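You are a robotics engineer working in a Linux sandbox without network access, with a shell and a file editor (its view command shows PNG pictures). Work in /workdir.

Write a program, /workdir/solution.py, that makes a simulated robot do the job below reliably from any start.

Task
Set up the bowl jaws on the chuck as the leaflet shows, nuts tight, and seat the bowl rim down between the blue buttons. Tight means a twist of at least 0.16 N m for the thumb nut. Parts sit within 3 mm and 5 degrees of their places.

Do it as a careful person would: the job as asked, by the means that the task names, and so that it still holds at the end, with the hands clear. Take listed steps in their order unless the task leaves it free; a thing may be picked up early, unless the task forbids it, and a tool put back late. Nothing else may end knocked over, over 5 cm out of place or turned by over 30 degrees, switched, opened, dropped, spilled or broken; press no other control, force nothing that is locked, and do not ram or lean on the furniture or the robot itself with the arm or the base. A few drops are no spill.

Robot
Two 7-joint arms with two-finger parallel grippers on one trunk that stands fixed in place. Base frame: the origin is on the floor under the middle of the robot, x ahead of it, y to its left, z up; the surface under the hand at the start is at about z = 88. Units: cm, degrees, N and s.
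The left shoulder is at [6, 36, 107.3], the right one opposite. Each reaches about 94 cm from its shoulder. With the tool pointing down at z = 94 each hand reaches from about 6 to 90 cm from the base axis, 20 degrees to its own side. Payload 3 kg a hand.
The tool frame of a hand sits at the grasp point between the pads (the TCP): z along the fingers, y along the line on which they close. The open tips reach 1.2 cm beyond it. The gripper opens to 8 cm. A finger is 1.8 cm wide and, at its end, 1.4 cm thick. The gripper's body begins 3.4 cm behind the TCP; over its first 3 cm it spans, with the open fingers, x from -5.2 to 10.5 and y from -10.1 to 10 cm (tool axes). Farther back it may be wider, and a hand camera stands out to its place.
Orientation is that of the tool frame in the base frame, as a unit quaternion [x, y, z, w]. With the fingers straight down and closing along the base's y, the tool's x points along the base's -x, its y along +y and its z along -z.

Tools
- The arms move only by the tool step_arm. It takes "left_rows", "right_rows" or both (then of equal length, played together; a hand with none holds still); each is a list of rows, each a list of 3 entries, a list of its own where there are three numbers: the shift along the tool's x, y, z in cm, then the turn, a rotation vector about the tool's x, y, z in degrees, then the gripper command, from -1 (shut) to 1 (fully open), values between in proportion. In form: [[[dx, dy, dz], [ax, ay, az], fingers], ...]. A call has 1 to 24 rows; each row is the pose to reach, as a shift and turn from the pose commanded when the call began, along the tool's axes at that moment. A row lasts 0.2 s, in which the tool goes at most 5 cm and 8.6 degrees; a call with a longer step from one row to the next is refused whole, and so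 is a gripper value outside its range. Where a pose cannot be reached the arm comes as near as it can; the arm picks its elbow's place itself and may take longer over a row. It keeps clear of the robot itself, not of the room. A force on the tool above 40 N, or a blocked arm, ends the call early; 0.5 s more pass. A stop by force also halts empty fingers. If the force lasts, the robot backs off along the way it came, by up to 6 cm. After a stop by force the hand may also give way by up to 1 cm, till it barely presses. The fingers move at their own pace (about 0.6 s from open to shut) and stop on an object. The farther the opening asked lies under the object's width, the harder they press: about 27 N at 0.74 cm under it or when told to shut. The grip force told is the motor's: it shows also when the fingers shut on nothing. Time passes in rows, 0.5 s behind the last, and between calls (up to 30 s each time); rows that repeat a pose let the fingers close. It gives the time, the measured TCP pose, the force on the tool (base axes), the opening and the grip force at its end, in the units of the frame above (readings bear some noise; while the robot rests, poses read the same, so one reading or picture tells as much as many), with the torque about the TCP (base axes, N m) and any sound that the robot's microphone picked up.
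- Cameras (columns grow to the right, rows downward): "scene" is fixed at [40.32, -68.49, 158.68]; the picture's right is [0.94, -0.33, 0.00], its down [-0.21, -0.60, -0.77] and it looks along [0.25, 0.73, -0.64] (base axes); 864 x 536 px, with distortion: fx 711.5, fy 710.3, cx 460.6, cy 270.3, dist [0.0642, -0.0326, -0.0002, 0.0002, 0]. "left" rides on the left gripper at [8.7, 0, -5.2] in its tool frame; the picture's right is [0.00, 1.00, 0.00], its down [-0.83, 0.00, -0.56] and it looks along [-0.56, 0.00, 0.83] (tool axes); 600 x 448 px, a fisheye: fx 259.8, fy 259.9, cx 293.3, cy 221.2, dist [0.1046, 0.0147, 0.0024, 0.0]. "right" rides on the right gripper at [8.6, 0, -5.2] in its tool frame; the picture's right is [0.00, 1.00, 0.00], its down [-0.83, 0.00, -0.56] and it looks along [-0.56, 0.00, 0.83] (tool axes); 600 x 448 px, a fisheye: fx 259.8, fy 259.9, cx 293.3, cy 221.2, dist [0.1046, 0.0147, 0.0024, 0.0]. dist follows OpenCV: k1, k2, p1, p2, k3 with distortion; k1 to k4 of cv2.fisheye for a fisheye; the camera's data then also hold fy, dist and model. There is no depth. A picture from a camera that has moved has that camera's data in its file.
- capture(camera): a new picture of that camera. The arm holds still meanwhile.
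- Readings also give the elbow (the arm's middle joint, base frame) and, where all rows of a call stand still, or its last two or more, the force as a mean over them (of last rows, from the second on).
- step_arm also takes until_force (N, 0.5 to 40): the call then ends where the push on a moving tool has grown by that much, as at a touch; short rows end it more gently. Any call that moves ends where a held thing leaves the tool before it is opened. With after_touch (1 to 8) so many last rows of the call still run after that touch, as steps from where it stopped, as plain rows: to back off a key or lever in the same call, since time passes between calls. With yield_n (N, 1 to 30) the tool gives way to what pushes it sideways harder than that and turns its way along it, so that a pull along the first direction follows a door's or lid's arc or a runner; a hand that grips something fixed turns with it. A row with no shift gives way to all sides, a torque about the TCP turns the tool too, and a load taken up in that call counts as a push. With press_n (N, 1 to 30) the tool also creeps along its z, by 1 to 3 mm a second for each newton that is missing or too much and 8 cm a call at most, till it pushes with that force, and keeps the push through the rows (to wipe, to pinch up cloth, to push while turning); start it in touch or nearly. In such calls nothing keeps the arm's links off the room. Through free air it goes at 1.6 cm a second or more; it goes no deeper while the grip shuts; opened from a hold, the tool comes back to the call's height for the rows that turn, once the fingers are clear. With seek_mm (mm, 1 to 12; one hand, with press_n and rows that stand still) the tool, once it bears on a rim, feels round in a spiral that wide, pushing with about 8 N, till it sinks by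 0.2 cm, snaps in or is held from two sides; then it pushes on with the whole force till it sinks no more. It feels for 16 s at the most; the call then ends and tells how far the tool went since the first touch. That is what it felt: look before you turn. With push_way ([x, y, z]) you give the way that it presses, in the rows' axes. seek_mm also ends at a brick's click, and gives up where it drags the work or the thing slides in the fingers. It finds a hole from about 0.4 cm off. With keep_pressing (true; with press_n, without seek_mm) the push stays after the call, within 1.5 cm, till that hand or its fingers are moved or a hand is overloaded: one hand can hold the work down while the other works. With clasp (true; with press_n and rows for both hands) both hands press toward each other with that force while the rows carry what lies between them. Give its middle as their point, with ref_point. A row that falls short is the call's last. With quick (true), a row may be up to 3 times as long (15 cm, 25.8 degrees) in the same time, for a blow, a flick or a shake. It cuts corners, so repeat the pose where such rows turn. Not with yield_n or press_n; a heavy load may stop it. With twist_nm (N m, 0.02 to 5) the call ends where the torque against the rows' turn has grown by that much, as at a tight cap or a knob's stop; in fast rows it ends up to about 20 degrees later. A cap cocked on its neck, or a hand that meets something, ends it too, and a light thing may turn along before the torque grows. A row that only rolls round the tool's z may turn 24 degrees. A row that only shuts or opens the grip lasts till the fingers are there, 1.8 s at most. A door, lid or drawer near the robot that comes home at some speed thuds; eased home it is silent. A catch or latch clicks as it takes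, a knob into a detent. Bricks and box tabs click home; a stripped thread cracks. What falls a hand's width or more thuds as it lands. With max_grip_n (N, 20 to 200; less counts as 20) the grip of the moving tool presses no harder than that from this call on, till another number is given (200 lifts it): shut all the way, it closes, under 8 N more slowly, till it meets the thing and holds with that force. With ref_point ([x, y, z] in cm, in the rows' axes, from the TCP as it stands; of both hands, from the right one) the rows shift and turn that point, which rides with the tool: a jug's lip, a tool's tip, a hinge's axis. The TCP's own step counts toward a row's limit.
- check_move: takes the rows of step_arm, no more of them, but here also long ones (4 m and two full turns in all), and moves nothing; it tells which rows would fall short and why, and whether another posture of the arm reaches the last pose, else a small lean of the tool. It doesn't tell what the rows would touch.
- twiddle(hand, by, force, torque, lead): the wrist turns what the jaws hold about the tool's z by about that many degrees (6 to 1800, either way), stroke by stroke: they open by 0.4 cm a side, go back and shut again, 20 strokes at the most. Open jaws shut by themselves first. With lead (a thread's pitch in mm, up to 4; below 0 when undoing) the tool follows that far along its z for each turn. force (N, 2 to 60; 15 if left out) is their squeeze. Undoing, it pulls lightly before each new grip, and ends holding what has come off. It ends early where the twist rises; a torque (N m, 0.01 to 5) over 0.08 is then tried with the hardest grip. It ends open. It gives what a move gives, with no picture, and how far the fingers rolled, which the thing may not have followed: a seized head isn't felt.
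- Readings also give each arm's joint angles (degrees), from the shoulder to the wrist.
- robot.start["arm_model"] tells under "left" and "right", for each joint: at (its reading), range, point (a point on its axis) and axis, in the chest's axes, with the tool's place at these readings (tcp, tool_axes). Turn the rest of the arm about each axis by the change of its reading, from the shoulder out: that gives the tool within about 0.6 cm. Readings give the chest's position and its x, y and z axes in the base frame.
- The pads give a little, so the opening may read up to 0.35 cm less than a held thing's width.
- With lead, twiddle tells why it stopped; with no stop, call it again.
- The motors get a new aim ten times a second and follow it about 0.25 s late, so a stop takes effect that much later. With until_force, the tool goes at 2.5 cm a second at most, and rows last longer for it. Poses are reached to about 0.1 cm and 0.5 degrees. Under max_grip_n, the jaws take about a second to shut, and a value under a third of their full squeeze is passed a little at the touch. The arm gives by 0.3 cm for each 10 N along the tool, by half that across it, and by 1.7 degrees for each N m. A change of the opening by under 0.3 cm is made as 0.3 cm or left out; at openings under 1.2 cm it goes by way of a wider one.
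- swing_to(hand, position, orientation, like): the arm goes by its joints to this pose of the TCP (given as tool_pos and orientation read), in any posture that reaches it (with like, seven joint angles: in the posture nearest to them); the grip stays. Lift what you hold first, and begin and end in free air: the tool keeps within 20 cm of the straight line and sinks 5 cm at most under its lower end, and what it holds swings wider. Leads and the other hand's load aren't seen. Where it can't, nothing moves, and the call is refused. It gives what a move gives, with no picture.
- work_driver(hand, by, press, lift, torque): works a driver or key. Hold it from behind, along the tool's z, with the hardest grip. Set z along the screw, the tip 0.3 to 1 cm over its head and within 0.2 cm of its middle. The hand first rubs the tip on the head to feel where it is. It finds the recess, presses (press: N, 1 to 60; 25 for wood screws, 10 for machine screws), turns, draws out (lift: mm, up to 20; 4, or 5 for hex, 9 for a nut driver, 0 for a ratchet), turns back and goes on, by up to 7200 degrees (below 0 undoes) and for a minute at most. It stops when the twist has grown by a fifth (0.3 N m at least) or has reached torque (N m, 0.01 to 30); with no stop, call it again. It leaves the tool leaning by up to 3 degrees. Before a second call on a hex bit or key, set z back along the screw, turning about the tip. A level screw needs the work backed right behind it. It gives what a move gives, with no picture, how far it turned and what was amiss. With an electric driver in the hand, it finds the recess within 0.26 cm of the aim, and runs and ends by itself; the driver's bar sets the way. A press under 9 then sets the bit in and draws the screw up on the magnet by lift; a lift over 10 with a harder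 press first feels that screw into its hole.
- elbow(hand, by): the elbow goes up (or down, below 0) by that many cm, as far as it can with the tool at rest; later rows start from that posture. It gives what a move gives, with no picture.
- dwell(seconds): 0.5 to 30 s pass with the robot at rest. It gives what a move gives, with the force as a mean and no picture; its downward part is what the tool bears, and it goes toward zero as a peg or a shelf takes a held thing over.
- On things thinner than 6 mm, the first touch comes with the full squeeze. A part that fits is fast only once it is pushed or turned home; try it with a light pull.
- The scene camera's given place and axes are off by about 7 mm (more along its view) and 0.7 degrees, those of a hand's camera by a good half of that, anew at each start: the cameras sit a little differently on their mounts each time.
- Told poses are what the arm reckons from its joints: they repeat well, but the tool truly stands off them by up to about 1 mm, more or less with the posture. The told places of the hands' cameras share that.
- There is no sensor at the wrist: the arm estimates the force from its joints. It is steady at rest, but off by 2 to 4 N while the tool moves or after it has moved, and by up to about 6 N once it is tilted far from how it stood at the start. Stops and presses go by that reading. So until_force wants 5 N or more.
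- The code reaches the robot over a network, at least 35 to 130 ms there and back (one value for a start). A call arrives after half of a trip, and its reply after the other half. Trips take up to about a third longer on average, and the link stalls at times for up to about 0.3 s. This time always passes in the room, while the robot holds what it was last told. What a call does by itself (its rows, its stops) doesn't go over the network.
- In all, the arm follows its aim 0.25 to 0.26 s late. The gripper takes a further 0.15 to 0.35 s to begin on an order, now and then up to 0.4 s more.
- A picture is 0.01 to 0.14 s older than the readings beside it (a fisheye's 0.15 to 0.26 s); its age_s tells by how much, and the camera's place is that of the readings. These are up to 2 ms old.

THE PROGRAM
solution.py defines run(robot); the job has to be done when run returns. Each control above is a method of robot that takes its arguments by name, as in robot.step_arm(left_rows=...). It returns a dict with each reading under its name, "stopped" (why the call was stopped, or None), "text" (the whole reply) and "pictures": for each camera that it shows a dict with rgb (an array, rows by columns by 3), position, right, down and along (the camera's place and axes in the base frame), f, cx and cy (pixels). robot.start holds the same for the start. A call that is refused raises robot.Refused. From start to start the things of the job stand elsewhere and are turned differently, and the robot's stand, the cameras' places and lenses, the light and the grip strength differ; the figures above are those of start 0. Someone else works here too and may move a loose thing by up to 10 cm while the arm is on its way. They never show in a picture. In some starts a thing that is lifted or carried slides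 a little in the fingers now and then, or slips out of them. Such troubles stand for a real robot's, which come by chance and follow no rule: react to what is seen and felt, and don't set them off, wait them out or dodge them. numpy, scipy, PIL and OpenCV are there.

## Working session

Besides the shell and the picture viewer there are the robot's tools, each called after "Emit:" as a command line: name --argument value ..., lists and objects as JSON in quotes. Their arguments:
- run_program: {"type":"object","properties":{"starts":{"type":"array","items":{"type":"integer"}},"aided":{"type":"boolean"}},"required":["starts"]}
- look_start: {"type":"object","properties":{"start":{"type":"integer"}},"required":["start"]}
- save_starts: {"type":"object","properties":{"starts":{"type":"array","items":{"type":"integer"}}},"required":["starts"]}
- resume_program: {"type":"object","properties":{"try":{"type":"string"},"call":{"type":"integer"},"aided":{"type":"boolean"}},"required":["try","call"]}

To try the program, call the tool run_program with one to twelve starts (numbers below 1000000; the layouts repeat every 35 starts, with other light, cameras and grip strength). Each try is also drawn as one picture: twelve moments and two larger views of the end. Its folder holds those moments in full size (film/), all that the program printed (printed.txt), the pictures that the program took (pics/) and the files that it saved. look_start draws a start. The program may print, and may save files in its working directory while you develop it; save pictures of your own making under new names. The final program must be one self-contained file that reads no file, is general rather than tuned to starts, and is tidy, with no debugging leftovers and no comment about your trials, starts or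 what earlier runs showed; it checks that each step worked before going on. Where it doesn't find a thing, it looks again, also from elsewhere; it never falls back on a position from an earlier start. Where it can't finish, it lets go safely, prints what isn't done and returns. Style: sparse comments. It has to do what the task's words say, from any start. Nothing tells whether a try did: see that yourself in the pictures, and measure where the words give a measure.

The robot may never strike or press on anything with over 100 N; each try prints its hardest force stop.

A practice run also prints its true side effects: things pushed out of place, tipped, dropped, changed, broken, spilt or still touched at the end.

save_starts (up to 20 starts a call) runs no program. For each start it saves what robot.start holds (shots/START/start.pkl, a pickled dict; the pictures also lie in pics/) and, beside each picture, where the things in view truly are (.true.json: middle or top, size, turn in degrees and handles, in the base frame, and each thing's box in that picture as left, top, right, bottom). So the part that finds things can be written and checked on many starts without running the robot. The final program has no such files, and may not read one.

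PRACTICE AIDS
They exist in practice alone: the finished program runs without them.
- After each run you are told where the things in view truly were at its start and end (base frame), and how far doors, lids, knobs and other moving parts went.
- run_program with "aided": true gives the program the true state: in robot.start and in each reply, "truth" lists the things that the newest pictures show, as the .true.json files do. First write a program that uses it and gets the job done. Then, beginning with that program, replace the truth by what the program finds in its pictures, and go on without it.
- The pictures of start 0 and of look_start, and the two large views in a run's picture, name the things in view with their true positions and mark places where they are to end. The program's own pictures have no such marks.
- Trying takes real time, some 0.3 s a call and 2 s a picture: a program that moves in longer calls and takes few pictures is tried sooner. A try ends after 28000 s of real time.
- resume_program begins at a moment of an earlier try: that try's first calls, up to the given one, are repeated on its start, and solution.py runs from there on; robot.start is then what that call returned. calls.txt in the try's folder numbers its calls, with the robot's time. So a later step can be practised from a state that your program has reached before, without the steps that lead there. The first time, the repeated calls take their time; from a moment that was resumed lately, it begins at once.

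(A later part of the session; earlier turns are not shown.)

```bash
cd /workdir && cat src/g_job.py
```

```text
# The job

PUSH = {'jaw': 9, 'nut': 8, 'button': 9, 'bowl': 10}
# The fit's freedom (shift, tip, spin) and the limits (aside, above, lean) for a thing in its place.
SITTING = {'jaw': (.05, 1, 1.5, .3, .28, 2.5), 'nut': (.03, 0, 0, .3, .16, 1),
           'button': (.05, 1.5, 0, .4, .28, 9), 'bowl': (.15, 1.5, 0, .3, .28, 3)}
OUTLOOKS = [(-3, 30, 110, 0), (-3, 30, 97, 0), (-3, 30, 97, -130), (-3, 30, 110, -130),
            (-2, 2, 106, -100), (-2, 2, 106, 40)]
LOOKOUTS = [(-8, 14, 110, -20), (-8, 14, 110, -150), (-3, 36, 110, -130), (-3, 36, 110, 30), (-3, 36, 110, 95),
            (-18, 2, 102, 0), (6, 24, 102, -110), (6, 24, 102, 80)]


class Job:
    def __init__(self, robot):
        self.robot, self.bench = robot, None
        self.arms = {1: Arm(robot, 'left'), -1: Arm(robot, 'right')}
        self.active = self.arms[1]

    # Moving

    def feel(self, arm, stopped=None):
        """Ends the step if the held thing is gone or the arm was stopped."""
        if arm.load and arm.read('width') < WIDTH[arm.load.kind] - .7:
            kind, arm.load = arm.load.kind, None
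            raise Mishap(f'a {kind} slipped out of the fingers')
        if stopped:
            raise Mishap(stopped)

    def move(self, arm, path, step=1.6, **options):
        self.feel(arm, arm.follow(path, step, **options))

    def lift(self, arm):
        if arm.way and arm.way[0][2] > arm.pose[2]:
            self.move(arm, [np.r_[arm.pose[:2], arm.way[0][2], arm.pose[3:]]], .8)

    def leave(self, arm):
        if arm.way:
            self.lift(arm)
            self.move(arm, [pose for pose in arm.way if pose[2] > arm.pose[2] - .5])
            arm.way = None

    def travel(self, arm, goal, opening=None):
        other = self.arms[-arm.side]
        if goal is not arm.home and norm(other.pose - other.home) > 3:
            self.travel(other, other.home)
        if goal is not arm.home and arm.winding > (70 if arm.load else 35):
            self.travel(arm, arm.home)
        self.leave(arm)
        self.active, opening = arm, arm.opening if opening is None else opening
        for clearance in CLEARANCES:
            path = Room(self.bench, arm.side, clearance).crossing(arm.pose, goal, opening, arm.load)
            if path:
                self.move(arm, path, 4, opening=opening)
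                if goal is arm.home and arm.winding > 12:
                    arm.unwind()
                return
        away = np.r_[(2 * arm.pose[:2] + arm.home[:2]) / 3, max(114, arm.pose[2]), arm.pose[3:]]
        self.move(arm, [shifted(arm.pose, 3 * UP), away], until_force=15)
        raise Mishap('no free way for the arm')

    def enter(self, arm, way, opening=None):
        self.travel(arm, way[2], opening)
        arm.way = way
        self.move(arm, way[1::-1])

    def picture_from(self, arm, spot, z, yaws):
        home = shoulder(arm.side)[:2]
        spot = home + (spot - home) * min(1, 74 / norm(spot - home))
        room = Room(self.bench, arm.side, CLEARANCES[0])
        for rise, yaw in itertools.product(range(12), yaws):
            pose = np.r_[spot, z + rise, easy_yaw(arm.side, np.r_[spot, z], yaw), 0, 0]
            if room.free(pose, 8):
                self.travel(arm, pose, 8)
                return [arm.look()]
        return []

    def outlook(self, arm, ahead, aside, z, yaw):
        """A picture from a spot that is given from the chuck, toward the arm's own side."""
        return self.picture_from(arm, self.bench.chuck.p[:2] + [ahead, aside * arm.side], z, [yaw * arm.side])

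    # Looking

    def survey(self):
        views = {side: [arm.view(self.robot.start['pictures'][arm.name])] for side, arm in self.arms.items()}
        for side, arm in self.arms.items():
            arm.eye.wood = wood_colour(views[side][0])
        chuck = find_chuck(views[1] + views[-1])
        for side, arm in self.arms.items():
            if chuck.score < GOOD['chuck']:
                self.move(arm, [[55, 18 * side, 118, -30 * side, 0, 0]], 4)
                chuck = find_chuck([arm.look()])
                self.move(arm, [arm.home], 4)
        if chuck.score < GOOD['chuck']:
            raise GiveUp('the chuck was not found')
        self.bench = bench = Bench(chuck, find_leaflet(views[1] + views[-1], chuck))
        chucks = {}
        for side in (-1, 1):
            for spots in (OUTLOOKS, LOOKOUTS[:4]):
                views[side] += [view for spot in spots for view in self.outlook(self.arms[side], *spot)]
                matches = calibrate(views[side])
                LOG('calibration', side, matches, self.arms[side].eye.mount.round(2))  # dev
                if matches > 40:
                    break
            near = sorted(views[side], key=lambda v: norm(v.p - chuck.p))
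            near = [v for v in near if v.sees(chuck.cloud).mean() > .7][:3]
            chucks[side] = fit(near, fit(near, chuck, (.8, .8, 0, 0, 0, 2)), (.1, .1, 0, 0, 0, .5))
            LOG('  ', SHOW(chucks[side]))  # dev
        bench.chuck = chucks[self.nearer().side]
        for side, arm in self.arms.items():
            arm.eye.offset = np.clip(bench.chuck.p - chucks[side].p, -.15, .15)
            arm.resync()
            for view in views[side]:
                view.aim(arm.eye.mount, arm.eye.offset)
        bench.leaflet = find_leaflet(views[1][:2] + views[-1][:2], bench.chuck)
        LOG(SHOW(bench.leaflet))  # dev
        for kind in ('bowl', 'jaw', 'button', 'nut'):
            if not bench.discover(kind, views[1] + views[-1]) and not self.search(kind):
                print(f'Not every {kind} is in sight.')
        bench.take_stock()

    def nearer(self):
        return min(self.arms.values(), key=lambda arm: norm(shoulder(arm.side) - self.bench.chuck.p))

    def search(self, kind):
        """Looks from one spot after another till no thing of that kind is missing."""
        first = self.active
        self.leave(first)
        if self.bench.discover(kind, [first.look()]) or self.inspect(kind):
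            return True
        return any(self.bench.discover(kind, self.outlook(arm, *spot))
                   for spots in (LOOKOUTS[:3], LOOKOUTS[3:]) for arm in (first, self.arms[-first.side]) for spot in spots)

    def confirm(self, thing):
        """Seen from one side only, a small thing's posture is in doubt: looks from the other side too."""
        rays = [(view.p - thing.middle) / norm(view.p - thing.middle) for view in thing.views]
        if rays and min(a @ b for a in rays for b in rays) > .93:
            arm = min(self.arms.values(), key=lambda a: norm(shoulder(a.side) - thing.p) - 8 * (a is self.active))
            views = self.picture_from(arm, thing.middle[:2], thing.middle[2] + 12,
                                      bearing(rays[0]) + np.array([0, 45, -45, 90, -90]))
            self.bench.loose.remove(thing)
            self.bench.discover(thing.kind, thing.views + views)

    def regard(self, arm):
        """Measures how far the held thing has slid down or turned between the fingers."""
        view = arm.look()
        arm.resync()
        p, R = arm.tool
        held, frame = arm.load.mapped(p, R), R @ turn([0, -arm.origin.pose[4], 0])
        near = fit([view], held, (.03, .03, .12, 0, 1.5, .5), frame)
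        far = fit([view], held, (.15, .03, .5, 0, 14, .5), frame, 14)
        seen = far if far.score > near.score + .06 else near
        LOG('  in hand', (seen.held_by(p, R).middle - arm.load.middle).round(2), 'tilt', round(wrap(upright_tilt(seen.held_by(p, R)) - upright_tilt(arm.load)), 1), round(near.score, 2), round(far.score, 2))  # dev
        if seen.score > .8 * GOOD[seen.kind]:
            arm.load = seen.held_by(p, R)

    def sits(self, views, place, share=.8):
        """Whether the views show a thing in that place; None if they cannot show it."""
        views = [v for v in views if v.sees(place.cloud).mean() > .5 and self.bench.line_free(v.p, place)]
        if not views:
            return None
        play, tip, spin, aside, above, lean = SITTING[place.kind]
        seen = fit(views, place, (play, play, .2, tip, tip, spin))
        off = seen.middle - place.middle
        LOG('  sits', SHOW(seen), off.round(2))  # dev
        return bool(seen.score > share * GOOD[place.kind] and norm(off[:2]) < aside and -.6 < off[2] < above
                    and seen.lean < lean)

    def inspect(self, kind):
        """Notes from two sides which places of that kind are truly filled; True if no thing is missing."""
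        bench = self.bench
        views = [view for spot in OUTLOOKS[-2:] for view in self.outlook(self.nearer(), *spot)]
        if kind == 'nut':
            jaws = [fit(views, jaw, (.04, .04, 0, 0, 0, 1.2)) for jaw in bench.mounted('jaw')]
            bench.fitted = jaws + bench.mounted('nut')
            LOG('jaws', [SHOW(j) for j in jaws])  # dev
        for thing in bench.mounted(kind) + bench.mounted('button') * (kind == 'bowl'):
            if self.sits(views, thing) is False:
                bench.fitted.remove(thing)
        for place in bench.vacant(kind):
            rises = (0, THREAD) if kind == 'nut' else (0,)
            if len(bench.known(kind)) < COUNT[kind] and any(self.sits(views, place.nudged(h * UP), 1) for h in rises):
                bench.fitted.append(place)
        return bench.discover(kind, views)

    # Handling

    def pick(self, arm, thing, grip):
        bench, pose = self.bench, grip.pose
        bench.tried.append(thing.middle)
        self.enter(arm, grip.way, grip.opening)
        view = arm.look()
        arm.resync()
        if bench.line_free(view.p, thing):
            seen = bench.refit([view], thing, .3)
            LOG('  before grip', SHOW(seen), (seen.p - thing.p).round(2))  # dev
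            if seen.score < GOOD[thing.kind] or norm(seen.middle - thing.middle) > .7:
                bench.loose.remove(thing)
                bench.discover(thing.kind, [view])
                raise Mishap(f'a {thing.kind} is not where it was')
            spin = spin_of(seen.R @ thing.R.T)[2]
            pose = np.r_[seen.p + turn(spin * UP) @ (pose[:3] - thing.p), pose[3] + spin, pose[4:]]
            thing.p, thing.R = seen.p, seen.R
        self.move(arm, [np.r_[pose[:2], arm.pose[2], pose[3:]], pose], .5, until_force=12)
        arm.fingers(0)
        bench.loose.remove(thing)
        if not grip.width:
            return
        if abs(arm.read('width') + .12 - grip.width) > .35:
            arm.fingers(grip.opening)
            raise Mishap(f'the fingers missed a {thing.kind}')
        arm.load, arm.origin = taken(thing, *arm.tool), Seat(pose, grip.way, thing)

    def release(self, arm, width):
        arm.load = None
        arm.follow([arm.pose])
        arm.fingers(opening_for(width))
        arm.resync()

    def lay_down(self, arm, width, back):
        """Sets the held thing on the table, or back where it came from."""
        self.lift(arm)
        self.regard(arm)
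        seats = (Planner(self.bench, clearance).lay_down(arm.side, arm.load, width, places)
                 for places in (self.bench.vacant(arm.load.kind), []) for clearance in CLEARANCES)
        seat = arm.origin if back else next(filter(None, seats), arm.origin)
        self.enter(arm, seat.way)
        if not arm.follow([shifted(seat.pose, .6 * UP)], .5, until_force=10):
            arm.follow([shifted(seat.pose, -.05 * UP)], .2, until_force=7)
        self.feel(arm)
        if seat.place:
            self.bench.loose.append(seat.place if seat is arm.origin else settled(arm.load.mapped(*arm.tool)))
        self.release(arm, width)

    def slide(self, arm, end, width):
        if not arm.follow([end.pose], .5, until_force=18):
            arm.way = end.way
        self.release(arm, width)

    def mount(self, arm, place):
        """Puts the held thing in its place; if it will not go in, it stays in the hand."""
        kind = place.kind
        for _ in range(4):
            seats = (Planner(self.bench, clearance).seat(arm.side, arm.load, where)
                     for where in [place] + self.bench.vacant(kind) for clearance in CLEARANCES)
            seat = next(filter(None, seats), None)
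            if not seat:
                return
            self.enter(arm, seat.way)
            self.regard(arm)
            place, pose = seat.place, seat_pose(arm.side, arm.load, seat.place, seat.pose)
            if norm(pose[:3] - seat.pose[:3]) < .8 and abs(pose - seat.pose)[3:].max() < 6 and self.insert(arm, pose):
                break
        else:
            return
        self.release(arm, WIDTH[kind])
        self.lift(arm)
        if kind != 'nut' and self.sits([arm.look()], place) is False:
            raise Mishap(f'a {kind} did not stay in its place')
        self.bench.fitted.append(place)

    def insert(self, arm, pose):
        kind = arm.load.kind
        above = shifted(pose, (ENTRY[kind] + .3) * UP)
        self.move(arm, [np.r_[above[:2], arm.pose[2], above[3:]], above], .5, until_force=12)
        for attempt in range(3):
            if attempt == 1:
                arm.press(PUSH[kind], [arm.pose] * 8, seek_mm=4)
            else:
                arm.press(PUSH[kind], [arm.pose] * int(7 + 3.2 * ENTRY[kind]))
            self.feel(arm)
            if kind == 'nut':
                self.swivel(arm, np.arange(24) * 7.5, 5)
            elif kind != 'button' and .25 < arm.pose[2] - pose[2] < 2.5:
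                self.swivel(arm, 5 * np.sin(np.arange(1, 25) * np.pi / 8), 3)
            LOG('  depth', round(arm.pose[2] - pose[2], 2))  # dev
            if arm.pose[2] - pose[2] < .25:
                return True
            if kind == 'nut':
                self.swivel(arm, np.arange(24) * -7.5, 5)
        return False

    def swivel(self, arm, angles, which):
        """Presses the held thing down while the yaw (3) or roll (5) turns it about its own middle."""
        middle = arm.load.mapped(*arm.tool).middle
        poses = arm.pose + np.outer(angles, np.arange(6) == which)
        poses[:, :3] = middle - axes(poses) @ arm.load.middle
        arm.press(PUSH[arm.load.kind], poses)
        self.feel(arm)

    def screw(self, nut):
        """Runs a nut that is on its stud down in long strokes, then tightens it."""
        load, width = Thing('nut', (0, 0, 1.42), turn([0, 180, 0])), WIDTH['nut']
        seats = ((arm, Planner(self.bench, clearance, nut).seat(arm.side, load, nut))
                 for arm in (self.active, self.arms[-self.active.side]) for clearance in CLEARANCES)
        arm, seat = next(((arm, seat) for arm, seat in seats if seat), (None, None))
        if not seat:
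            raise GiveUp('a nut cannot be turned')
        start, floor = seat.pose, BOSS + 1.58 + 3 * np.sin(np.radians(-seat.pose[4]))
        self.enter(arm, seat.way, opening_for(width))
        self.move(arm, [start], .5, until_force=12)
        stiff, trying = 0, False
        for _ in range(24):
            at = np.r_[start[:2], max(start[2] - nut.turns / 10, floor)]
            first, sweep, pace, twist = (STROKE / 2, 60, 2.8, .22) if trying else (0, STROKE, 23.5, .27)
            arm.resync()
            self.feel(arm, arm.play(arm.rolled(at, start[5] + first)))
            arm.fingers(0)
            if abs(arm.read('width') - width + .1) > .3:
                self.release(arm, width)
                self.bench.fitted.remove(nut)
                raise Mishap('a nut is not on its stud')
            stopped = arm.play(arm.rolled(at - .08 * UP, start[5] + first + sweep, pace), twist_nm=twist)
            LOG('  stroke', _, round(arm.pose[5] - start[5]), arm.read('moment')[2], arm.read('width'), bool(stopped))  # dev
            nut.turns += (arm.pose[5] - start[5] - first) / 360
            self.release(arm, width)
            LOG('   free', arm.read('moment')[2])  # dev
            if stopped and 'torque' not in stopped:
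                raise Mishap(stopped)
            stiff = stiff + 1 if stopped and trying else 0
            trying = bool(stopped) or nut.turns > 10 * THREAD and not trying
            if stiff >= (3 if nut.turns > 9.6 * THREAD else 5):
                self.lift(arm)
                nut.tight = self.sits([arm.look()], nut) is not False
                break
        if not nut.tight:
            raise Mishap('a nut does not run down its stud')

    # The steps

    def fetch(self, kind):
        bench = self.bench
        for _ in range(2):
            if len(bench.known(kind)) < COUNT[kind] and self.search(kind) and not bench.vacant(kind):
                return
            for thing in [t for t in bench.loose if t.kind == kind and kind in ATTITUDES]:
                self.confirm(thing)
            found = plan(bench, kind)
            if found:
                break
            DUMP(bench)  # dev
            bench.loose = [t for t in bench.loose if t.kind != kind]
        else:
            raise GiveUp(f'no further {kind} is in sight and within reach')
        thing, grip, place = found
        LOG('FETCH', SHOW(thing), grip.side, grip.pose.round(1), 'to', place and (place.middle if grip.width else place.pose).round(2))  # dev
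        arm = self.arms[grip.side]
        try:
            self.pick(arm, thing, grip)
            if not grip.width:
                self.slide(arm, place, SPAN[kind])
            elif place:
                self.mount(arm, place)
        finally:
            for _ in range(4):
                if arm.load:
                    with contextlib.suppress(Mishap):
                        self.lay_down(arm, grip.width, back=kind == 'button' and place is not None)
            if arm.load:
                raise GiveUp(f'a {kind} cannot be put down')

    def missing(self):
        fitted = [t.kind for t in (self.bench.fitted if self.bench else []) if t.kind != 'nut' or t.tight]
        return {kind: COUNT[kind] - fitted.count(kind) for kind in COUNT}

    def assemble(self):
        checked, setbacks = set(), 0
        for _ in range(70):
            kind = next((k for k, n in self.missing().items() if n or k not in checked), None)
            if not kind:
                return
            slack = [nut for nut in self.bench.mounted('nut') if not nut.tight]
            try:
                if not self.missing()[kind]:
                    self.inspect(kind)
                    checked.add(kind)
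                    continue
                checked.discard(kind)
                if slack:
                    self.screw(slack[0])
                else:
                    self.fetch(kind)
                setbacks = 0
            except Mishap as mishap:
                print(f'Trying again: {mishap}.'[:110])
                LOG('MISHAP', mishap)  # dev
                setbacks += 1
                if setbacks > 6:
                    break
        raise GiveUp('too many tries')

    def clear(self):
        for arm in (self.active, self.arms[-self.active.side]):
            for _ in range(3):
                with contextlib.suppress(Mishap, self.robot.Refused):
                    self.travel(arm, arm.home)
                    break


def run(robot):
    job = Job(robot)
    try:
        job.survey()
        job.assemble()
        print('Jaws, nuts, buttons and bowl are in place.')
    except (GiveUp, Mishap, robot.Refused) as reason:
        print(f'Stopped: {reason}. Not fitted:', ', '.join(f'{n} x {k}' for k, n in job.missing().items() if n))
    if job.bench:
        job.clear()
```

```bash
cd /workdir && cat src/f_plan.py
```

```text
# Planning: where a hand fits

TILTS = (0, 8, -8, 15, -15, 22, -22, 28, -28, 34, -32, -35, -38, 40, 45, 50, 55)
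WIDTH = {'jaw': 2., 'nut': 2.16, 'button': 1.76, 'bowl': 5.}
SPAN = {'jaw': 4.8, 'nut': 2.16, 'button': 3., 'bowl': 5.}
TIP_LEVEL = {'jaw': 1.05, 'nut': .22, 'button': .35, 'bowl': 6.35}
ENTRY = {'jaw': 3.5, 'nut': .95, 'button': .7, 'bowl': 1.85}
CAMERA = np.array([8.65, 0, -5.2])
STROKE, THREAD = 290, .55
CLEARANCES = (1.2, .6, .25, .05)

Grip = namedtuple('Grip', 'side pose width opening way')
Seat = namedtuple('Seat', 'pose way place')


def opening_for(width):
    return width + (1.1 if width < 3 else 1.6)


def lowest(R, low, high):
    """How far below the TCP the boxes reach."""
    side = -abs(R[2, 1]) * high[:, 1]
    return (np.minimum(low * R[2], high * R[2])[:, ::2].sum(1) + side).min()


class Room:
    """The free space round the bench's things, for one arm."""

    def __init__(self, bench, side, clearance, skip=None):
        self.bench, self.side, self.clearance = bench, side, clearance
        things = [t for t in bench.things() if t is not skip]
        self.cloud = np.vstack([t.cloud for t in things])
        self.top = max(t.cloud[:, 2].max() for t in things if t is not bench.leaflet)
        self.tree = cKDTree(self.cloud)

    def free(self, poses, opening, load=None):
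        poses = np.atleast_2d(poses)
        fine, wrists = reachable(self.side, poses, .3 + .25 * self.clearance)
        if not fine.all() or wrists[:, 2].min() < TABLE + 8 or self.tree.query(wrists)[0].min() < 8:
            return False
        boxes = hand_boxes(opening)
        margins = np.c_[[.08, .15] + [self.clearance] * (len(boxes) - 2)]
        low, high = boxes[:, 0] - margins, boxes[:, 1] + margins
        held, gap = load.cloud[::2] if load else None, min(.55, .3 + self.clearance)
        for pose, R in zip(poses, axes(poses)):
            bottom = pose[2] + lowest(R, low, high)
            points = (self.cloud[self.cloud[:, 2] > bottom] - pose[:3]) @ R
            points[:, 1] = abs(points[:, 1])
            points = points[((points > low.min(0)) & (points < high.max(0))).all(1)][:, None]
            if bottom < TABLE or ((points > low) & (points < high)).all(2).any():
                return False
            if load:
                points = held @ R.T + pose[:3]
                if points[:, 2].min() < TABLE + .2 or self.tree.query(points, distance_upper_bound=2)[0].min() < gap:
                    return False
        return True

    def passable(self, path, opening, load=None):
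        return self.free(np.vstack([between(a, b, 1., 5) for a, b in zip(path, path[1:])])[::-1], opening, load)

    def way_out(self, contact, rises, opening, load=None):
        """Poses that lead from a contact straight up to a hover and on to the travelling height."""
        if not self.free(contact, opening):
            return None
        R = axes(contact)
        boxes = hand_boxes(opening)
        depth = min(lowest(R, boxes[:, 0], boxes[:, 1]), (load.cloud @ R[2]).min() if load else 0)
        outward = polar(1, bearing(contact[:3] - self.bench.chuck.p))
        homeward, backward = polar(1, bearing(shoulder(self.side) - contact[:3])), polar(1, bearing(-R[:, 2]))
        moves = [0 * UP, 3 * homeward, 9 * homeward, 4 * outward, 8 * outward, -5 * R[:, 2], 6 * backward, 11 * backward]
        for rise in rises:
            hover = shifted(contact, rise * UP)
            if not self.passable([contact, hover], opening):
                continue
            for move in moves if rise >= 2 else moves[-3:]:
                aside = shifted(hover, move)
                gate = shifted(aside, UP * max(0., self.top + 2 - depth - aside[2]))
                if self.passable([hover, aside, gate], opening, load):
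                    return [hover, aside, gate]
        return None

    def crossing(self, a, b, opening, load=None):
        """Poses from a to b above the work, or by way of the free air before the robot."""
        inward = polar(1, bearing(shoulder(self.side) - (a + b)[:3] / 2))
        routes = []
        for lift in (0 * UP, 3 * UP + 4 * inward, 7 * UP + 10 * inward):
            routes += [[shifted((a + b) / 2, lift)], [shifted(a, lift), shifted(b, lift)]]
        routes.append([np.r_[(q[:2] + shoulder(self.side)[:2] * .4) / 1.4, 114, q[3], 0, q[5]] for q in (a, b)])
        first, last = routes[-1]
        routes.append([np.r_[first[:3], a[3:]], first, last, np.r_[last[:3], b[3:]]])
        routes.append([shifted(a, 5 * UP), *routes[-1], shifted(b, 5 * UP)])
        return next(([*via, b] for via in routes if self.passable([a, *via, b], opening, load)), None)


def fingertip_drop(tilt):
    return 1.2 * abs(np.cos(np.radians(tilt))) + .9 * abs(np.sin(np.radians(tilt)))


def upright_tilt(load):
    """The hand's tilt at which the held thing stands upright."""
    return np.degrees(np.arctan2(load.R[0, 2], -load.R[2, 2]))


def resting_tilt(load):
    """The hand's tilt at which the held thing can be laid on the table."""
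    tilt = upright_tilt(load) + 90 * (load.kind == 'button')
    return (tilt + 45) % 180 - 45 if load.kind in ('nut', 'button') else tilt


def holds(thing, tilt):
    """Ways to take the thing with that tilt, as (TCP, yaw, width, cost)."""
    width, drop = WIDTH[thing.kind], fingertip_drop(tilt) * UP
    if thing.kind == 'jaw':
        return [(thing.carry(polar(x, 0, TIP_LEVEL['jaw'])) + drop, thing.yaw + yaw + flip, width, cost)
                for x, yaw, width, cost in ((STUD_R, 0, width, 0), (3.4, 90, 4.14, 25)) for flip in (0, 180)]
    if thing.lying:
        along = fingertip_drop(90 - abs(tilt)) - .5 if thing.kind == 'button' else 0
        point = thing.middle + along * thing.R[:, 2] + drop - UP * (width / 2 - .22)
        return [(point, bearing(thing.R[:, 2]) + flip, width, 0) for flip in (0, 180)]
    point = thing.middle + drop + UP * (TIP_LEVEL[thing.kind] - MIDDLE[thing.kind][2])
    shorts = (0, .5 * np.sign(tilt)) if abs(tilt) > 25 else (0,)
    asides = (0, 2.3, -2.3) if abs(tilt) > 20 and thing.kind == 'nut' else (0,)
    return [(point + polar(short, yaw) + polar(aside, yaw + 90), yaw, width, 40 * abs(short) + 15 * abs(aside))
            for short, aside, yaw in itertools.product(shorts, asides, range(0, 360, 10))]


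def taken(thing, p, R):
    """The thing in the tool frame once the fingers have drawn it to their middle."""
    load = thing.held_by(p, R)
    return load if thing.kind == 'jaw' else load.nudged([0, -load.middle[1], 0])


def seat_pose(side, load, place, like):
    """The hand pose that puts the held thing in its place, with the yaw of another pose if that is free."""
    angles = like[3:] if load.kind == 'nut' else np.array([like[3], upright_tilt(load), 0])
    if load.kind == 'jaw':
        yaw = angles[0] + place.yaw - bearing(axes(np.r_[0, 0, 0, angles]) @ load.R[:, 0])
        angles[0] = easy_yaw(side, place.middle, yaw)
    middle = place.middle + UP * THREAD * (load.kind == 'nut')
    return np.r_[middle - axes(np.r_[0, 0, 0, angles]) @ load.middle, angles]


class Planner:
    """Chooses how to take one thing and where the hand then puts it."""

    def __init__(self, bench, clearance, thing=None):
        self.bench, self.clearance, self.seats, self.onward = bench, clearance, {}, {}
        self.rooms = {side: Room(bench, side, clearance, thing) for side in (1, -1)}

    def options(self, thing, tilts=TILTS):
        """Hand poses on the thing that are within reach, the easiest first, as (side, pose, width)."""
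        found, doubt = [], 12 * self.bench.failures(thing)
        for side, tilt in itertools.product((1, -1), tilts):
            ways = holds(thing, tilt)
            poses = np.array([[*point, easy_yaw(side, point, yaw), tilt, 0] for point, yaw, _, _ in ways])
            for pose, fine, (_, _, width, cost) in zip(poses, reachable(side, poses, .3)[0], ways):
                cost += abs(tilt) + abs(pose[3] - bearing(pose[:3] - shoulder(side)) + 20 * side) / 30
                cost += norm(self.bench.chuck.p - shoulder(side)) / 4 + rng.uniform(0, doubt)
                found += [(cost, side, pose, width)] * bool(fine)
        return [option[1:] for option in sorted(found, key=lambda option: option[0])]

    def grip(self, thing, side, pose, width):
        R, load = axes(pose), taken(thing, pose[:3], axes(pose))
        opening = opening_for(width) + 2 * norm(load.p - thing.held_by(pose[:3], R).p)
        way = self.rooms[side].way_out(pose, (3.2, 2.2, 4.5, 1.35), opening, load)
        if way and (self.clearance < 1 or self.bench.line_free(way[0][:3] + R @ CAMERA, thing)):
            return Grip(side, pose, width, opening, way)
        return None

    def seat(self, side, load, place):
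        room, opening, tilt = self.rooms[side], opening_for(WIDTH[load.kind]), upright_tilt(load)
        heading = bearing(place.middle - shoulder(side))
        if load.kind == 'nut':
            likes = [(heading, -lean, 45 * side - STROKE / 2) for lean in range(7)] * bool(abs(tilt) < 7)
        elif load.kind == 'jaw':
            likes = [(heading, 0, 0)] * bool(abs(load.R[1, 0]) < .5)
        else:
            likes = [(heading + side * a, 0, 0) for a in sorted(range(-195, 106, 15), key=lambda a: abs(a + 20))]
        for like in likes:
            pose = seat_pose(side, load, place, np.r_[0, 0, 0, like])
            way = room.way_out(pose, [max(2, ENTRY[load.kind] + .9)], opening, load)
            if way and (load.kind != 'nut' or room.passable([pose, pose + [0, 0, 0, 0, 0, STROKE]], opening)):
                return Seat(pose, way, place)
        return None

    def direct(self, thing, places):
        """A grip from which the thing can go straight to one of the places, and that place."""
        if thing.lean > (135 if thing.kind == 'button' else 45):
            return None
        options = self.options(thing, (0,) if thing.kind == 'nut' else TILTS)
        options = [option for option in options if option[2] == WIDTH[thing.kind]]
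        blocked = set()
        for place, (i, (side, pose, width)) in itertools.product(places, enumerate(options)):
            load = taken(thing, pose[:3], axes(pose))
            key = id(place), side, round(upright_tilt(load)), round(load.R[0, 0]) * (thing.kind == 'jaw')
            if i not in blocked and self.seats.get(key, True):
                self.seats[key] = self.seats.get(key) or self.seat(side, load, place)
                if self.seats[key]:
                    grip = self.grip(thing, side, pose, width)
                    if grip:
                        return grip, place
                    blocked.add(i)
        return None

    def lay_down(self, side, load, width, places, patience=200):
        """A free spot on the table from which the held thing can be taken to one of the places, if any."""
        room, wanted, limit = self.rooms[side], resting_tilt(load), min(200, len(self.onward) + patience)
        tilt = np.clip(wanted, -38, 45)
        spots = level_grid(self.bench.chuck.p - 50, self.bench.chuck.p + 50, TABLE, 4).reshape(-1, 3)
        spots = [s for s in spots if self.bench.on_ground([s]) and self.bench.from_chuck(s) > 16]
        nearer = min((shoulder(1), shoulder(-1)), key=lambda s: norm(s - self.bench.chuck.p))
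        spots.sort(key=lambda s: max(norm(s - shoulder(side)), norm(s - nearer), 66) - min(room.tree.query(s)[0], 9))
        for spot, a in itertools.product(spots, sorted(range(-195, 106, 30), key=abs)):
            pose = np.array([0, 0, 0, bearing(spot - shoulder(side)) + side * a, tilt, 0])
            R = axes(pose)
            pose[:3] = spot - R @ load.middle
            pose[2] = TABLE + max(-(load.cloud @ R[2]).min(), fingertip_drop(tilt) + .12)
            laid = load.mapped(pose[:3], R)
            key, stands = (*spot, round(laid.yaw / 20) * (load.kind in ('jaw', 'button'))), abs(tilt - wanted) <= 5
            if (not self.onward.get(key, len(self.onward) < limit) or not reachable(side, pose, .3)[0][0]
                    or not self.bench.on_ground(laid.cloud[::7]) or room.tree.query(laid.cloud)[0].min() < 2.5):
                continue
            way = room.way_out(pose, [3.2], opening_for(width), load)
            if way and key not in self.onward:
                self.onward[key] = not stands or not places or bool(self.direct(laid, places))
            if way and self.onward[key]:
                return Seat(pose, way, laid if stands else None)
        return None

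    def relay(self, thing, places):
        """A grip from which the thing can be laid down in a handier place or posture."""
        tried = set()
        for side, pose, width in self.options(thing):
            key = side, pose[4], width
            grip = key not in tried and self.grip(thing, side, pose, width)
            if grip:
                if self.lay_down(side, taken(thing, pose[:3], axes(pose)), width, places, 40):
                    return grip, None
                tried.add(key)
        return None

    def graspable(self, thing):
        return any(self.grip(thing, *option) for option in self.options(thing)[:120])

    def drag(self, thing):
        """A rough pinch by which a thing that cannot be taken is slid to where it can, and that slide's end."""
        opening, roomy, better = SPAN[thing.kind] + 1.2, Planner(self.bench, CLEARANCES[1], thing), {}
        for side, pose in pinches(thing, opening):
            room = self.rooms[side]
            way = room.way_out(pose, (3.2, 2.2), opening)
            for far, aside in itertools.product((5, 8, 12), (0, 30, -30, 60, -60, 90, -90)) if way else ():
                shift, key = polar(far, bearing(shoulder(side) - thing.p) + aside), (side, far, aside)
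                if key not in better:
                    trail = np.vstack([thing.cloud + k * shift for k in np.linspace(.15, 1, 9)])
                    better[key] = (room.tree.query(trail)[0].min() > .8 and self.bench.on_ground([thing.middle + shift])
                                   and roomy.graspable(thing.nudged(shift)))
                end = shifted(pose, shift + .1 * UP)
                out = better[key] and room.passable([pose, end], opening) and room.way_out(end, (3.2, 2.2), opening)
                if out:
                    return Grip(side, pose, None, opening, way), Seat(end, out, None)
        return None


def pinches(thing, opening):
    """Hand poses within reach that pinch the thing anyhow, the plainest first, as (side, pose)."""
    centre, found = thing.carry(polar(3.4, 0)) if thing.kind == 'jaw' else thing.middle, []
    level = thing.cloud[:, 2].min() + {'jaw': 1.05, 'bowl': 6.35}.get(thing.kind, .14)
    fingers = hand_boxes(opening)[:1]
    for side in (1, -1):
        poses = np.array([[*centre, easy_yaw(side, centre, yaw), tilt, roll] for tilt, yaw, roll in itertools.product(
            TILTS, range(0, 360, 10), (0, 8, -8, 16, -16, 24, -24))])
        for pose, R in zip(poses, axes(poses)):
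            pose[:3] -= .7 * R[:, 2]
            pose[2] = level - lowest(R, fingers[:, 0], fingers[:, 1])
        slants = abs(axes(poses)[:, 2, 1])
        found += [(abs(pose[4]) + 200 * slant, side, pose) for pose, slant, fine
                  in zip(poses, slants, reachable(side, poses, .3)[0]) if fine and slant * opening < .6]
    return [option[1:] for option in sorted(found, key=lambda option: option[0])]


def shuts_in(bench, place, thing):
    """Whether a jaw in that place would leave the hand no room to take a loose one."""
    later = copy.copy(bench)
    later.fitted, later.loose = bench.fitted + [place], [t for t in bench.loose if t.kind != 'jaw']
    return not Planner(later, CLEARANCES[1]).graspable(thing)


def plan(bench, kind):
    """The next thing, its grip and its goal: its place, None if it is laid down first, or the end of a slide."""
    things = [t for t in bench.loose if t.kind == kind]
    things.sort(key=lambda t: (bench.failures(t), not t.lying,
                               -bench.from_chuck(t.p) if kind == 'button' else t.middle[0]))
    vacant, (wide, fair, tight, _) = bench.vacant(kind), CLEARANCES
    victims = [[t for t in things if kind == 'jaw' and shuts_in(bench, place, t)] for place in vacant]
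    things.sort(key=lambda t: not any(t in shut for shut in victims))
    for choosy, (clearance, how) in itertools.product((True, False)[not any(victims):], (
            (wide, 'direct'), (fair, 'direct'), (wide, 'relay'), (fair, 'relay'), (tight, 'direct'), (tight, 'relay'))):
        for thing in things:
            places = [place for place, shut in zip(vacant, victims) if not choosy or set(shut) <= {thing}]
            if places and (how == 'direct' or clearance == tight or kind != 'button' or thing.lean > 45):
                found = getattr(Planner(bench, clearance, thing), how)(thing, places)
                if found:
                    return thing, *found
    for clearance, thing in itertools.product((fair, tight), things):
        found = thing.cloud[:, 2].min() < TABLE + .3 and (kind != 'button' or thing.lying)
        found = found and Planner(bench, clearance, thing).drag(thing)
        if found:
            return thing, *found
    return None
```

```bash
cd /workdir && cat src/d_arm.py src/e_bench.py
```

```text
# Arms

def shoulder(side):
    return np.array([6, 36 * side, 107.3])


def easy_yaw(side, point, yaw):
    """The same direction, counted so that it lies in the wrist's range at that point."""
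    middle = bearing(point[:3] - shoulder(side)) - 45 * side
    return middle + wrap(yaw - middle)


def reachable(side, poses, spare):
    """Whether the arm, elbow up, takes each pose with so much reach to spare; and its wrist's place."""
    poses = np.atleast_2d(poses)
    R = axes(poses)
    z = R[:, :, 2]
    flange = poses[:, :3] - 20.7 * z - shoulder(side)
    forearm = flange / norm(flange, axis=1, keepdims=True)
    for _ in range(6):
        out = forearm - (forearm * z).sum(1, keepdims=True) * z
        out /= norm(out, axis=1, keepdims=True) + 1e-9
        wrist = flange - 8.8 * out
        far, heading = norm(wrist, axis=1), np.arctan2(wrist[:, 1], wrist[:, 0])
        bend = np.arccos(np.clip((39.28 ** 2 + far ** 2 - 32.66 ** 2) / (2 * 39.28 * far), -1, 1))
        pitch = np.arcsin(wrist[:, 2] / far) - bend - np.radians(12.1)
        forearm = np.c_[np.cos(pitch) * np.cos(heading), np.cos(pitch) * np.sin(heading), np.sin(pitch)]
    j6 = np.degrees(np.arccos((forearm * z).sum(1) * .999999))
    j5 = np.degrees(np.arccos((np.cross(out, z) * np.c_[-np.sin(heading), np.cos(heading), 0 * far]).sum(1) * .999999))
    rough = poses[:, 3] - poses[:, 5] - np.degrees(heading)
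    exact = np.degrees(np.arctan2((R[:, :, 1] * -out).sum(1), (R[:, :, 0] * -out).sum(1)))
    j7 = side * (rough + wrap(exact - rough))
    fine = (far < 71.94 - spare) & (far > 26) & (j6 > 16) & (j6 < 168) & (j5 < 125) & (j7 > -201) & (j7 < 111)
    return fine, wrist + shoulder(side)


def between(a, b, step, angle):
    """Poses from a (left out) to b, at most so far apart."""
    d = np.array(b, float) - a
    R = axes(a + d * np.linspace(0, 1, 49)[:, None])
    spin = 48 * norm(spin_of(R[:-1].transpose(0, 2, 1) @ R[1:]), axis=1).max()
    n = max(1, int(np.ceil(max(norm(d[:3]) / step, spin / angle) - 1e-6)))
    return a + d * np.arange(1, n + 1)[:, None] / n


class Arm:
    def __init__(self, robot, name):
        self.robot, self.name, self.side = robot, name, 1 if name == 'left' else -1
        self.eye, self.reply = Eye(), robot.start
        self.load = self.origin = self.way = None
        self.home = np.array([38., 46 * self.side, 120, 0, 0, 0])
        self.opening = min(8., self.read('width'))
        self.pose = np.zeros(6)
        self.resync()

    def read(self, what):
        return self.reply[f'{self.name}_{what}']

    @property
    def tool(self):
        return self.read('tool_pos') + self.eye.offset, Rotation.from_quat(self.read('orientation')).as_matrix()

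    def resync(self, push=0):
        """Takes the measured pose as the present one; under a push the arm's aim lies lower."""
        p, R = self.tool
        self.commanded = p - .05 * push * UP, R
        self.pose = np.r_[p, self.pose[3:5], self.pose[5] + spin_of(axes(self.pose).T @ R)[2]]

    def play(self, poses, opening=None, **options):
        """Sends the poses as rows, the present one first; returns why the arm was stopped, if it was."""
        self.opening = self.opening if opening is None else opening
        askew = spin_of(self.commanded[1].T @ axes(self.pose))
        if norm(askew) > 6:
            self.send(np.zeros((24, 3)), np.linspace(0, askew, 24))
            self.commanded = self.commanded[0], axes(self.pose)
        for i in range(0, len(poses), 24):
            part, (p, R) = np.array(poses[i:i + 24]), self.commanded
            stopped = self.send((part[:, :3] - p) @ R, spin_of(R.T @ axes(part)), **options)
            LOG('   ', self.name[0], self.reply['time'], len(part), part[-1].round(2), options, 'err', (self.tool[0] - part[-1][:3]).round(2), spin_of(axes(part[-1]).T @ self.tool[1]).round(1), 'F', self.read('wrist_force'), 'J', np.round(self.read('joint angles')).astype(int), 'w', self.read('width'), NOTES(self.reply))  # dev
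            self.pose, self.commanded = part[-1], (part[-1, :3], axes(part[-1]))
            p, R = self.tool
            if 'press_n' not in options and (norm(p - self.pose[:3]) > .9 or norm(spin_of(R.T @ axes(self.pose))) > 5):
                stopped = stopped or 'the arm fell short'
            if stopped or 'press_n' in options:
                self.pose = part[np.argmin(norm(part[:, :3] - p, axis=1) + 10 * norm(axes(part) - R, axis=(1, 2)))]
                self.resync(0 if stopped else options['press_n'])
            if stopped:
                return stopped
        return None

    def send(self, shifts, spins, **options):
        rows = [[shift.tolist(), spin.tolist(), self.opening / 4 - 1] for shift, spin in zip(shifts, spins)]
        self.reply = self.robot.step_arm(**{f'{self.name}_rows': rows}, **options)
        return self.reply['stopped']

    @property
    def winding(self):
        return abs(self.read('joint angles')[2])

    def unwind(self):
        """Brings the arm, which stands at home, back to its plain posture."""
        quaternion = Rotation.from_matrix(axes(self.home)).as_quat()
        with contextlib.suppress(self.robot.Refused):
            self.reply = self.robot.swing_to(hand=self.name, position=self.home[:3].tolist(),
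                                             orientation=quaternion.tolist(), like=[-17, -41, 0, 135, 0, 86, -17])
        LOG('  unwind', self.name, self.reply['time'], self.read('joint angles'), NOTES(self.reply))  # dev
        self.resync()

    def follow(self, path, step=4.5, opening=None, **options):
        poses = [self.pose]
        for goal in np.array(path, float):
            if norm(goal - poses[-1]) > 1e-3:
                poses += [*between(poses[-1], goal, step, 7.8), goal]
        return self.play(poses + poses[-1:], opening, **options)

    def rolled(self, at, to, pace=23.5):
        """Poses that lead to a point nearby and then roll the hand there."""
        rolls = np.r_[np.linspace(self.pose[5], to, int(abs(to - self.pose[5]) / pace) + 2), to]
        return [np.r_[at, self.pose[3:5], roll] for roll in rolls]

    def press(self, force, poses, **options):
        down = (-self.commanded[1][2]).tolist()
        return self.play(poses, press_n=force, push_way=down, **options)

    def fingers(self, opening, **options):
        return self.play([self.pose], opening, **options)

    def look(self):
        return self.view(self.robot.capture(camera=self.name)['pictures'][self.name])

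    def view(self, picture):
        p, R = self.tool
        KEEP(self, picture)  # dev
        return View(picture, self.eye, (p - self.eye.offset, R), self.read('width'))


# The bench: what is where

GOOD = {'jaw': .31, 'chuck': .35, 'nut': .55, 'button': .55, 'bowl': .45}
ATTITUDES = {
    'nut': [(np.eye(3), .6)] + [(turn(UP * a) @ turn([0, 90, 0]), 1.08) for a in range(0, 180, 45)],
    'button': [(np.eye(3), .92), (turn([180, 0, 0]), .93)]
              + [(turn(UP * a) @ turn([0, 90, 0]), .88) for a in range(0, 360, 45)],
}


def with_middle(kind, middle, R):
    return Thing(kind, middle - R @ MIDDLE[kind], R)


def settled(thing):
    """The thing as it rests once it is let go on the table."""
    if thing.kind == 'button':
        return with_middle('button', np.r_[thing.middle[:2], TABLE + .88],
                           turn(UP * bearing(thing.R[:, 2])) @ turn([0, 90, 0]))
    return with_middle(thing.kind, np.r_[thing.middle[:2], TABLE + MIDDLE[thing.kind][2]], turn(UP * thing.yaw))


class Bench:
    def __init__(self, chuck, leaflet):
        self.chuck, self.leaflet, self.rack = chuck, leaflet, None
        self.loose, self.fitted, self.tried, self.ground = [], [], [], None

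    def things(self):
        return [self.chuck, self.leaflet] + [self.rack] * bool(self.rack) + self.loose + self.fitted

    def known(self, kind):
        return [t for t in self.loose + self.fitted if t.kind == kind]

    def mounted(self, kind):
        return [t for t in self.fitted if t.kind == kind]

    def failures(self, thing):
        return sum(norm(thing.middle - point) < 1.5 for point in self.tried)

    def from_chuck(self, point):
        return norm((point - self.chuck.p)[:2])

    def line_free(self, eye, thing):
        large = [t for t in self.things() if t.kind not in ('nut', 'button', 'rack')
                 and (t.kind != thing.kind or norm(t.middle - thing.middle) > 4)]
        ray, points = thing.middle - eye, np.vstack([t.cloud for t in large]) - eye
        along = points @ ray / norm(ray)
        off = norm(np.cross(points, ray), axis=1) / norm(ray)
        return not ((off < .9) & (along > 0) & (along < norm(ray) - 2.5)).any()

    def refit(self, views, thing, shift):
        """The thing as it fits the nearest clear views, if it rests as before."""
        views = [v for v in views if v.sees(thing.cloud).mean() > .5 and self.line_free(v.p, thing)]
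        spin = 8 * shift if thing.kind == 'jaw' else 15 * thing.lying
        views = sorted(views, key=lambda v: norm(v.p - thing.middle))[:3]
        seen = fit(views, thing, (shift, shift, 0, 0, 0, spin))
        seen.views = views
        return seen

    def postures(self, kind, view, pixel):
        """The ways in which a nut or button seen at this pixel may be resting, the usual one first."""
        spot = view.on_level(pixel, PLATE + .8)
        on_plate = self.mounted('jaw') and self.from_chuck(spot) < JAW_R
        if on_plate and kind == 'nut' and any(norm(spot - stud.p) < 2.6 for stud in self.places('nut')):
            return []
        on_rack = self.rack and (abs((view.on_level(pixel, RACK + .8) - self.rack.p) @ self.rack.R)[:2] < (5, 10)).all()
        supports = [RACK] * bool(on_rack or kind == 'button' and not self.rack) + [TABLE] + [PLATE] * bool(on_plate)
        return [with_middle(kind, view.on_level(pixel, z + height), R)
                for z in supports for R, height in ATTITUDES[kind]
                if not (kind == 'button' and R[2, 2] > .5 and z == TABLE)
                and (self.rack or z == TABLE or R[2, 2] > .5)]

    def identify(self, views, guesses):
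        """The guess that fits best; the upright posture wins a near tie."""
        found = []
        for guess in guesses:
            found.append(self.refit(views, guess, 1.2 if guess.kind == 'bowl' else .5))
            if found[0].score > .82:
                break
        return max(found, key=lambda t: t.score + .06 * (t.lean < 10))

    def candidates(self, kind, views):
        if kind == 'jaw':
            low, high = self.chuck.p[:2] + [-26, -55], self.chuck.p[:2] + [42, 55]
            for score, x, y, yaw in match_shape(views, kind, [SECTOR], TABLE + .8, range(-180, 180, 8), low, high)[:20]:
                if score > .45:
                    yield [Thing(kind, (x, y, TABLE), turn(UP * yaw))]
            return
        for view in views:
            mask = np.uint8((view.mask(kind) > .5) & (view.clear > 0))
            for thing in self.known(kind):
                hull = cv2.convexHull(view.project(thing.cloud).astype(np.int32))
                cv2.fillConvexPoly(mask, hull, 0)
                cv2.polylines(mask, [hull], True, 0, 4)
            _, _, stats, centres = cv2.connectedComponentsWithStats(cv2.morphologyEx(mask, cv2.MORPH_OPEN, None))
            for area, pixel in zip(stats[1:, cv2.CC_STAT_AREA], centres[1:]):
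                place = view.on_level(pixel, TABLE + MIDDLE[kind][2])
                size = np.sqrt(area) * norm(place - view.p) / view.f[0]
                if kind == 'bowl' and 7 < size < 20:
                    yield [with_middle(kind, place, np.eye(3))]
                elif kind != 'bowl' and .9 < size < 6 and norm(place - view.p) < 65:
                    yield self.postures(kind, view, pixel)

    def discover(self, kind, views):
        """Adds things of that kind that the views show and that are not known yet; True if none is missing."""
        apart, found = {'jaw': 5., 'bowl': 10.}.get(kind, 1.5), []
        for guesses in self.candidates(kind, views):
            guesses = [g for g in guesses if self.from_chuck(g.p) < 65 and g.middle[0] > self.chuck.p[0] - 22]
            if guesses and (kind == 'jaw' or all(norm(g.middle - t.middle) > apart for g in guesses for t in found)):
                thing = self.identify(views, guesses)
                found += [thing] * bool(thing.score > GOOD[kind])
        for thing in sorted(found, key=lambda t: -t.score):
            others = self.known(kind)
            if len(others) < COUNT[kind] and all(norm(thing.middle - t.middle) > apart for t in others):
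                self.loose.append(thing)
                LOG('  found', SHOW(thing))  # dev
        return len(self.known(kind)) == COUNT[kind]

    def take_stock(self):
        """Notes the buttons' rack, and the stretch of table on which parts have been seen to lie."""
        standing = np.float32([t.p[:2] for t in self.loose if t.kind == 'button' and t.lean < 10])
        if len(standing) > 4:
            centre, (a, b), angle = cv2.minAreaRect(standing)
            self.rack = Thing('rack', (*centre, TABLE), turn(UP * (angle + 90 * (a > b))))
        self.ground = cv2.convexHull(np.float32(np.vstack([t.cloud[:, :2] for t in self.loose + [self.chuck]])))

    def on_ground(self, points):
        return all(cv2.pointPolygonTest(self.ground, (float(x), float(y)), False) > 0 for x, y, _ in points)

    def places(self, kind):
        """Where things of that kind belong, in the order that leaves the most room for the rest."""
        if kind == 'jaw':
            places = [Thing(kind, self.chuck.p + UP * (SLIDE - TABLE), self.chuck.R @ turn(UP * a))
                      for a in range(0, 360, 90)]
        elif kind == 'nut':
            places = [Thing(kind, jaw.carry(polar(STUD_R, 0, BOSS - SLIDE))) for jaw in self.places('jaw')]
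        elif kind == 'button':
            places = [Thing(kind, jaw.carry(polar(HOLE_R, a, PLATE - SLIDE)))
                      for jaw in self.mounted('jaw') for a in (-22.5, 22.5)]
        else:
            ring = [button.p for button in self.places('button')]
            places = [Thing(kind, np.mean(ring, 0))] if ring else []
        rest = [t.p for t in self.loose if t.kind == kind == 'button'] or [UP]
        return sorted(places, key=lambda t: -norm(t.middle - min(rest, key=self.from_chuck)))

    def vacant(self, kind):
        return [place for place in self.places(kind) if all(norm(place.middle - t.middle) > 2 for t in self.mounted(kind))]
```

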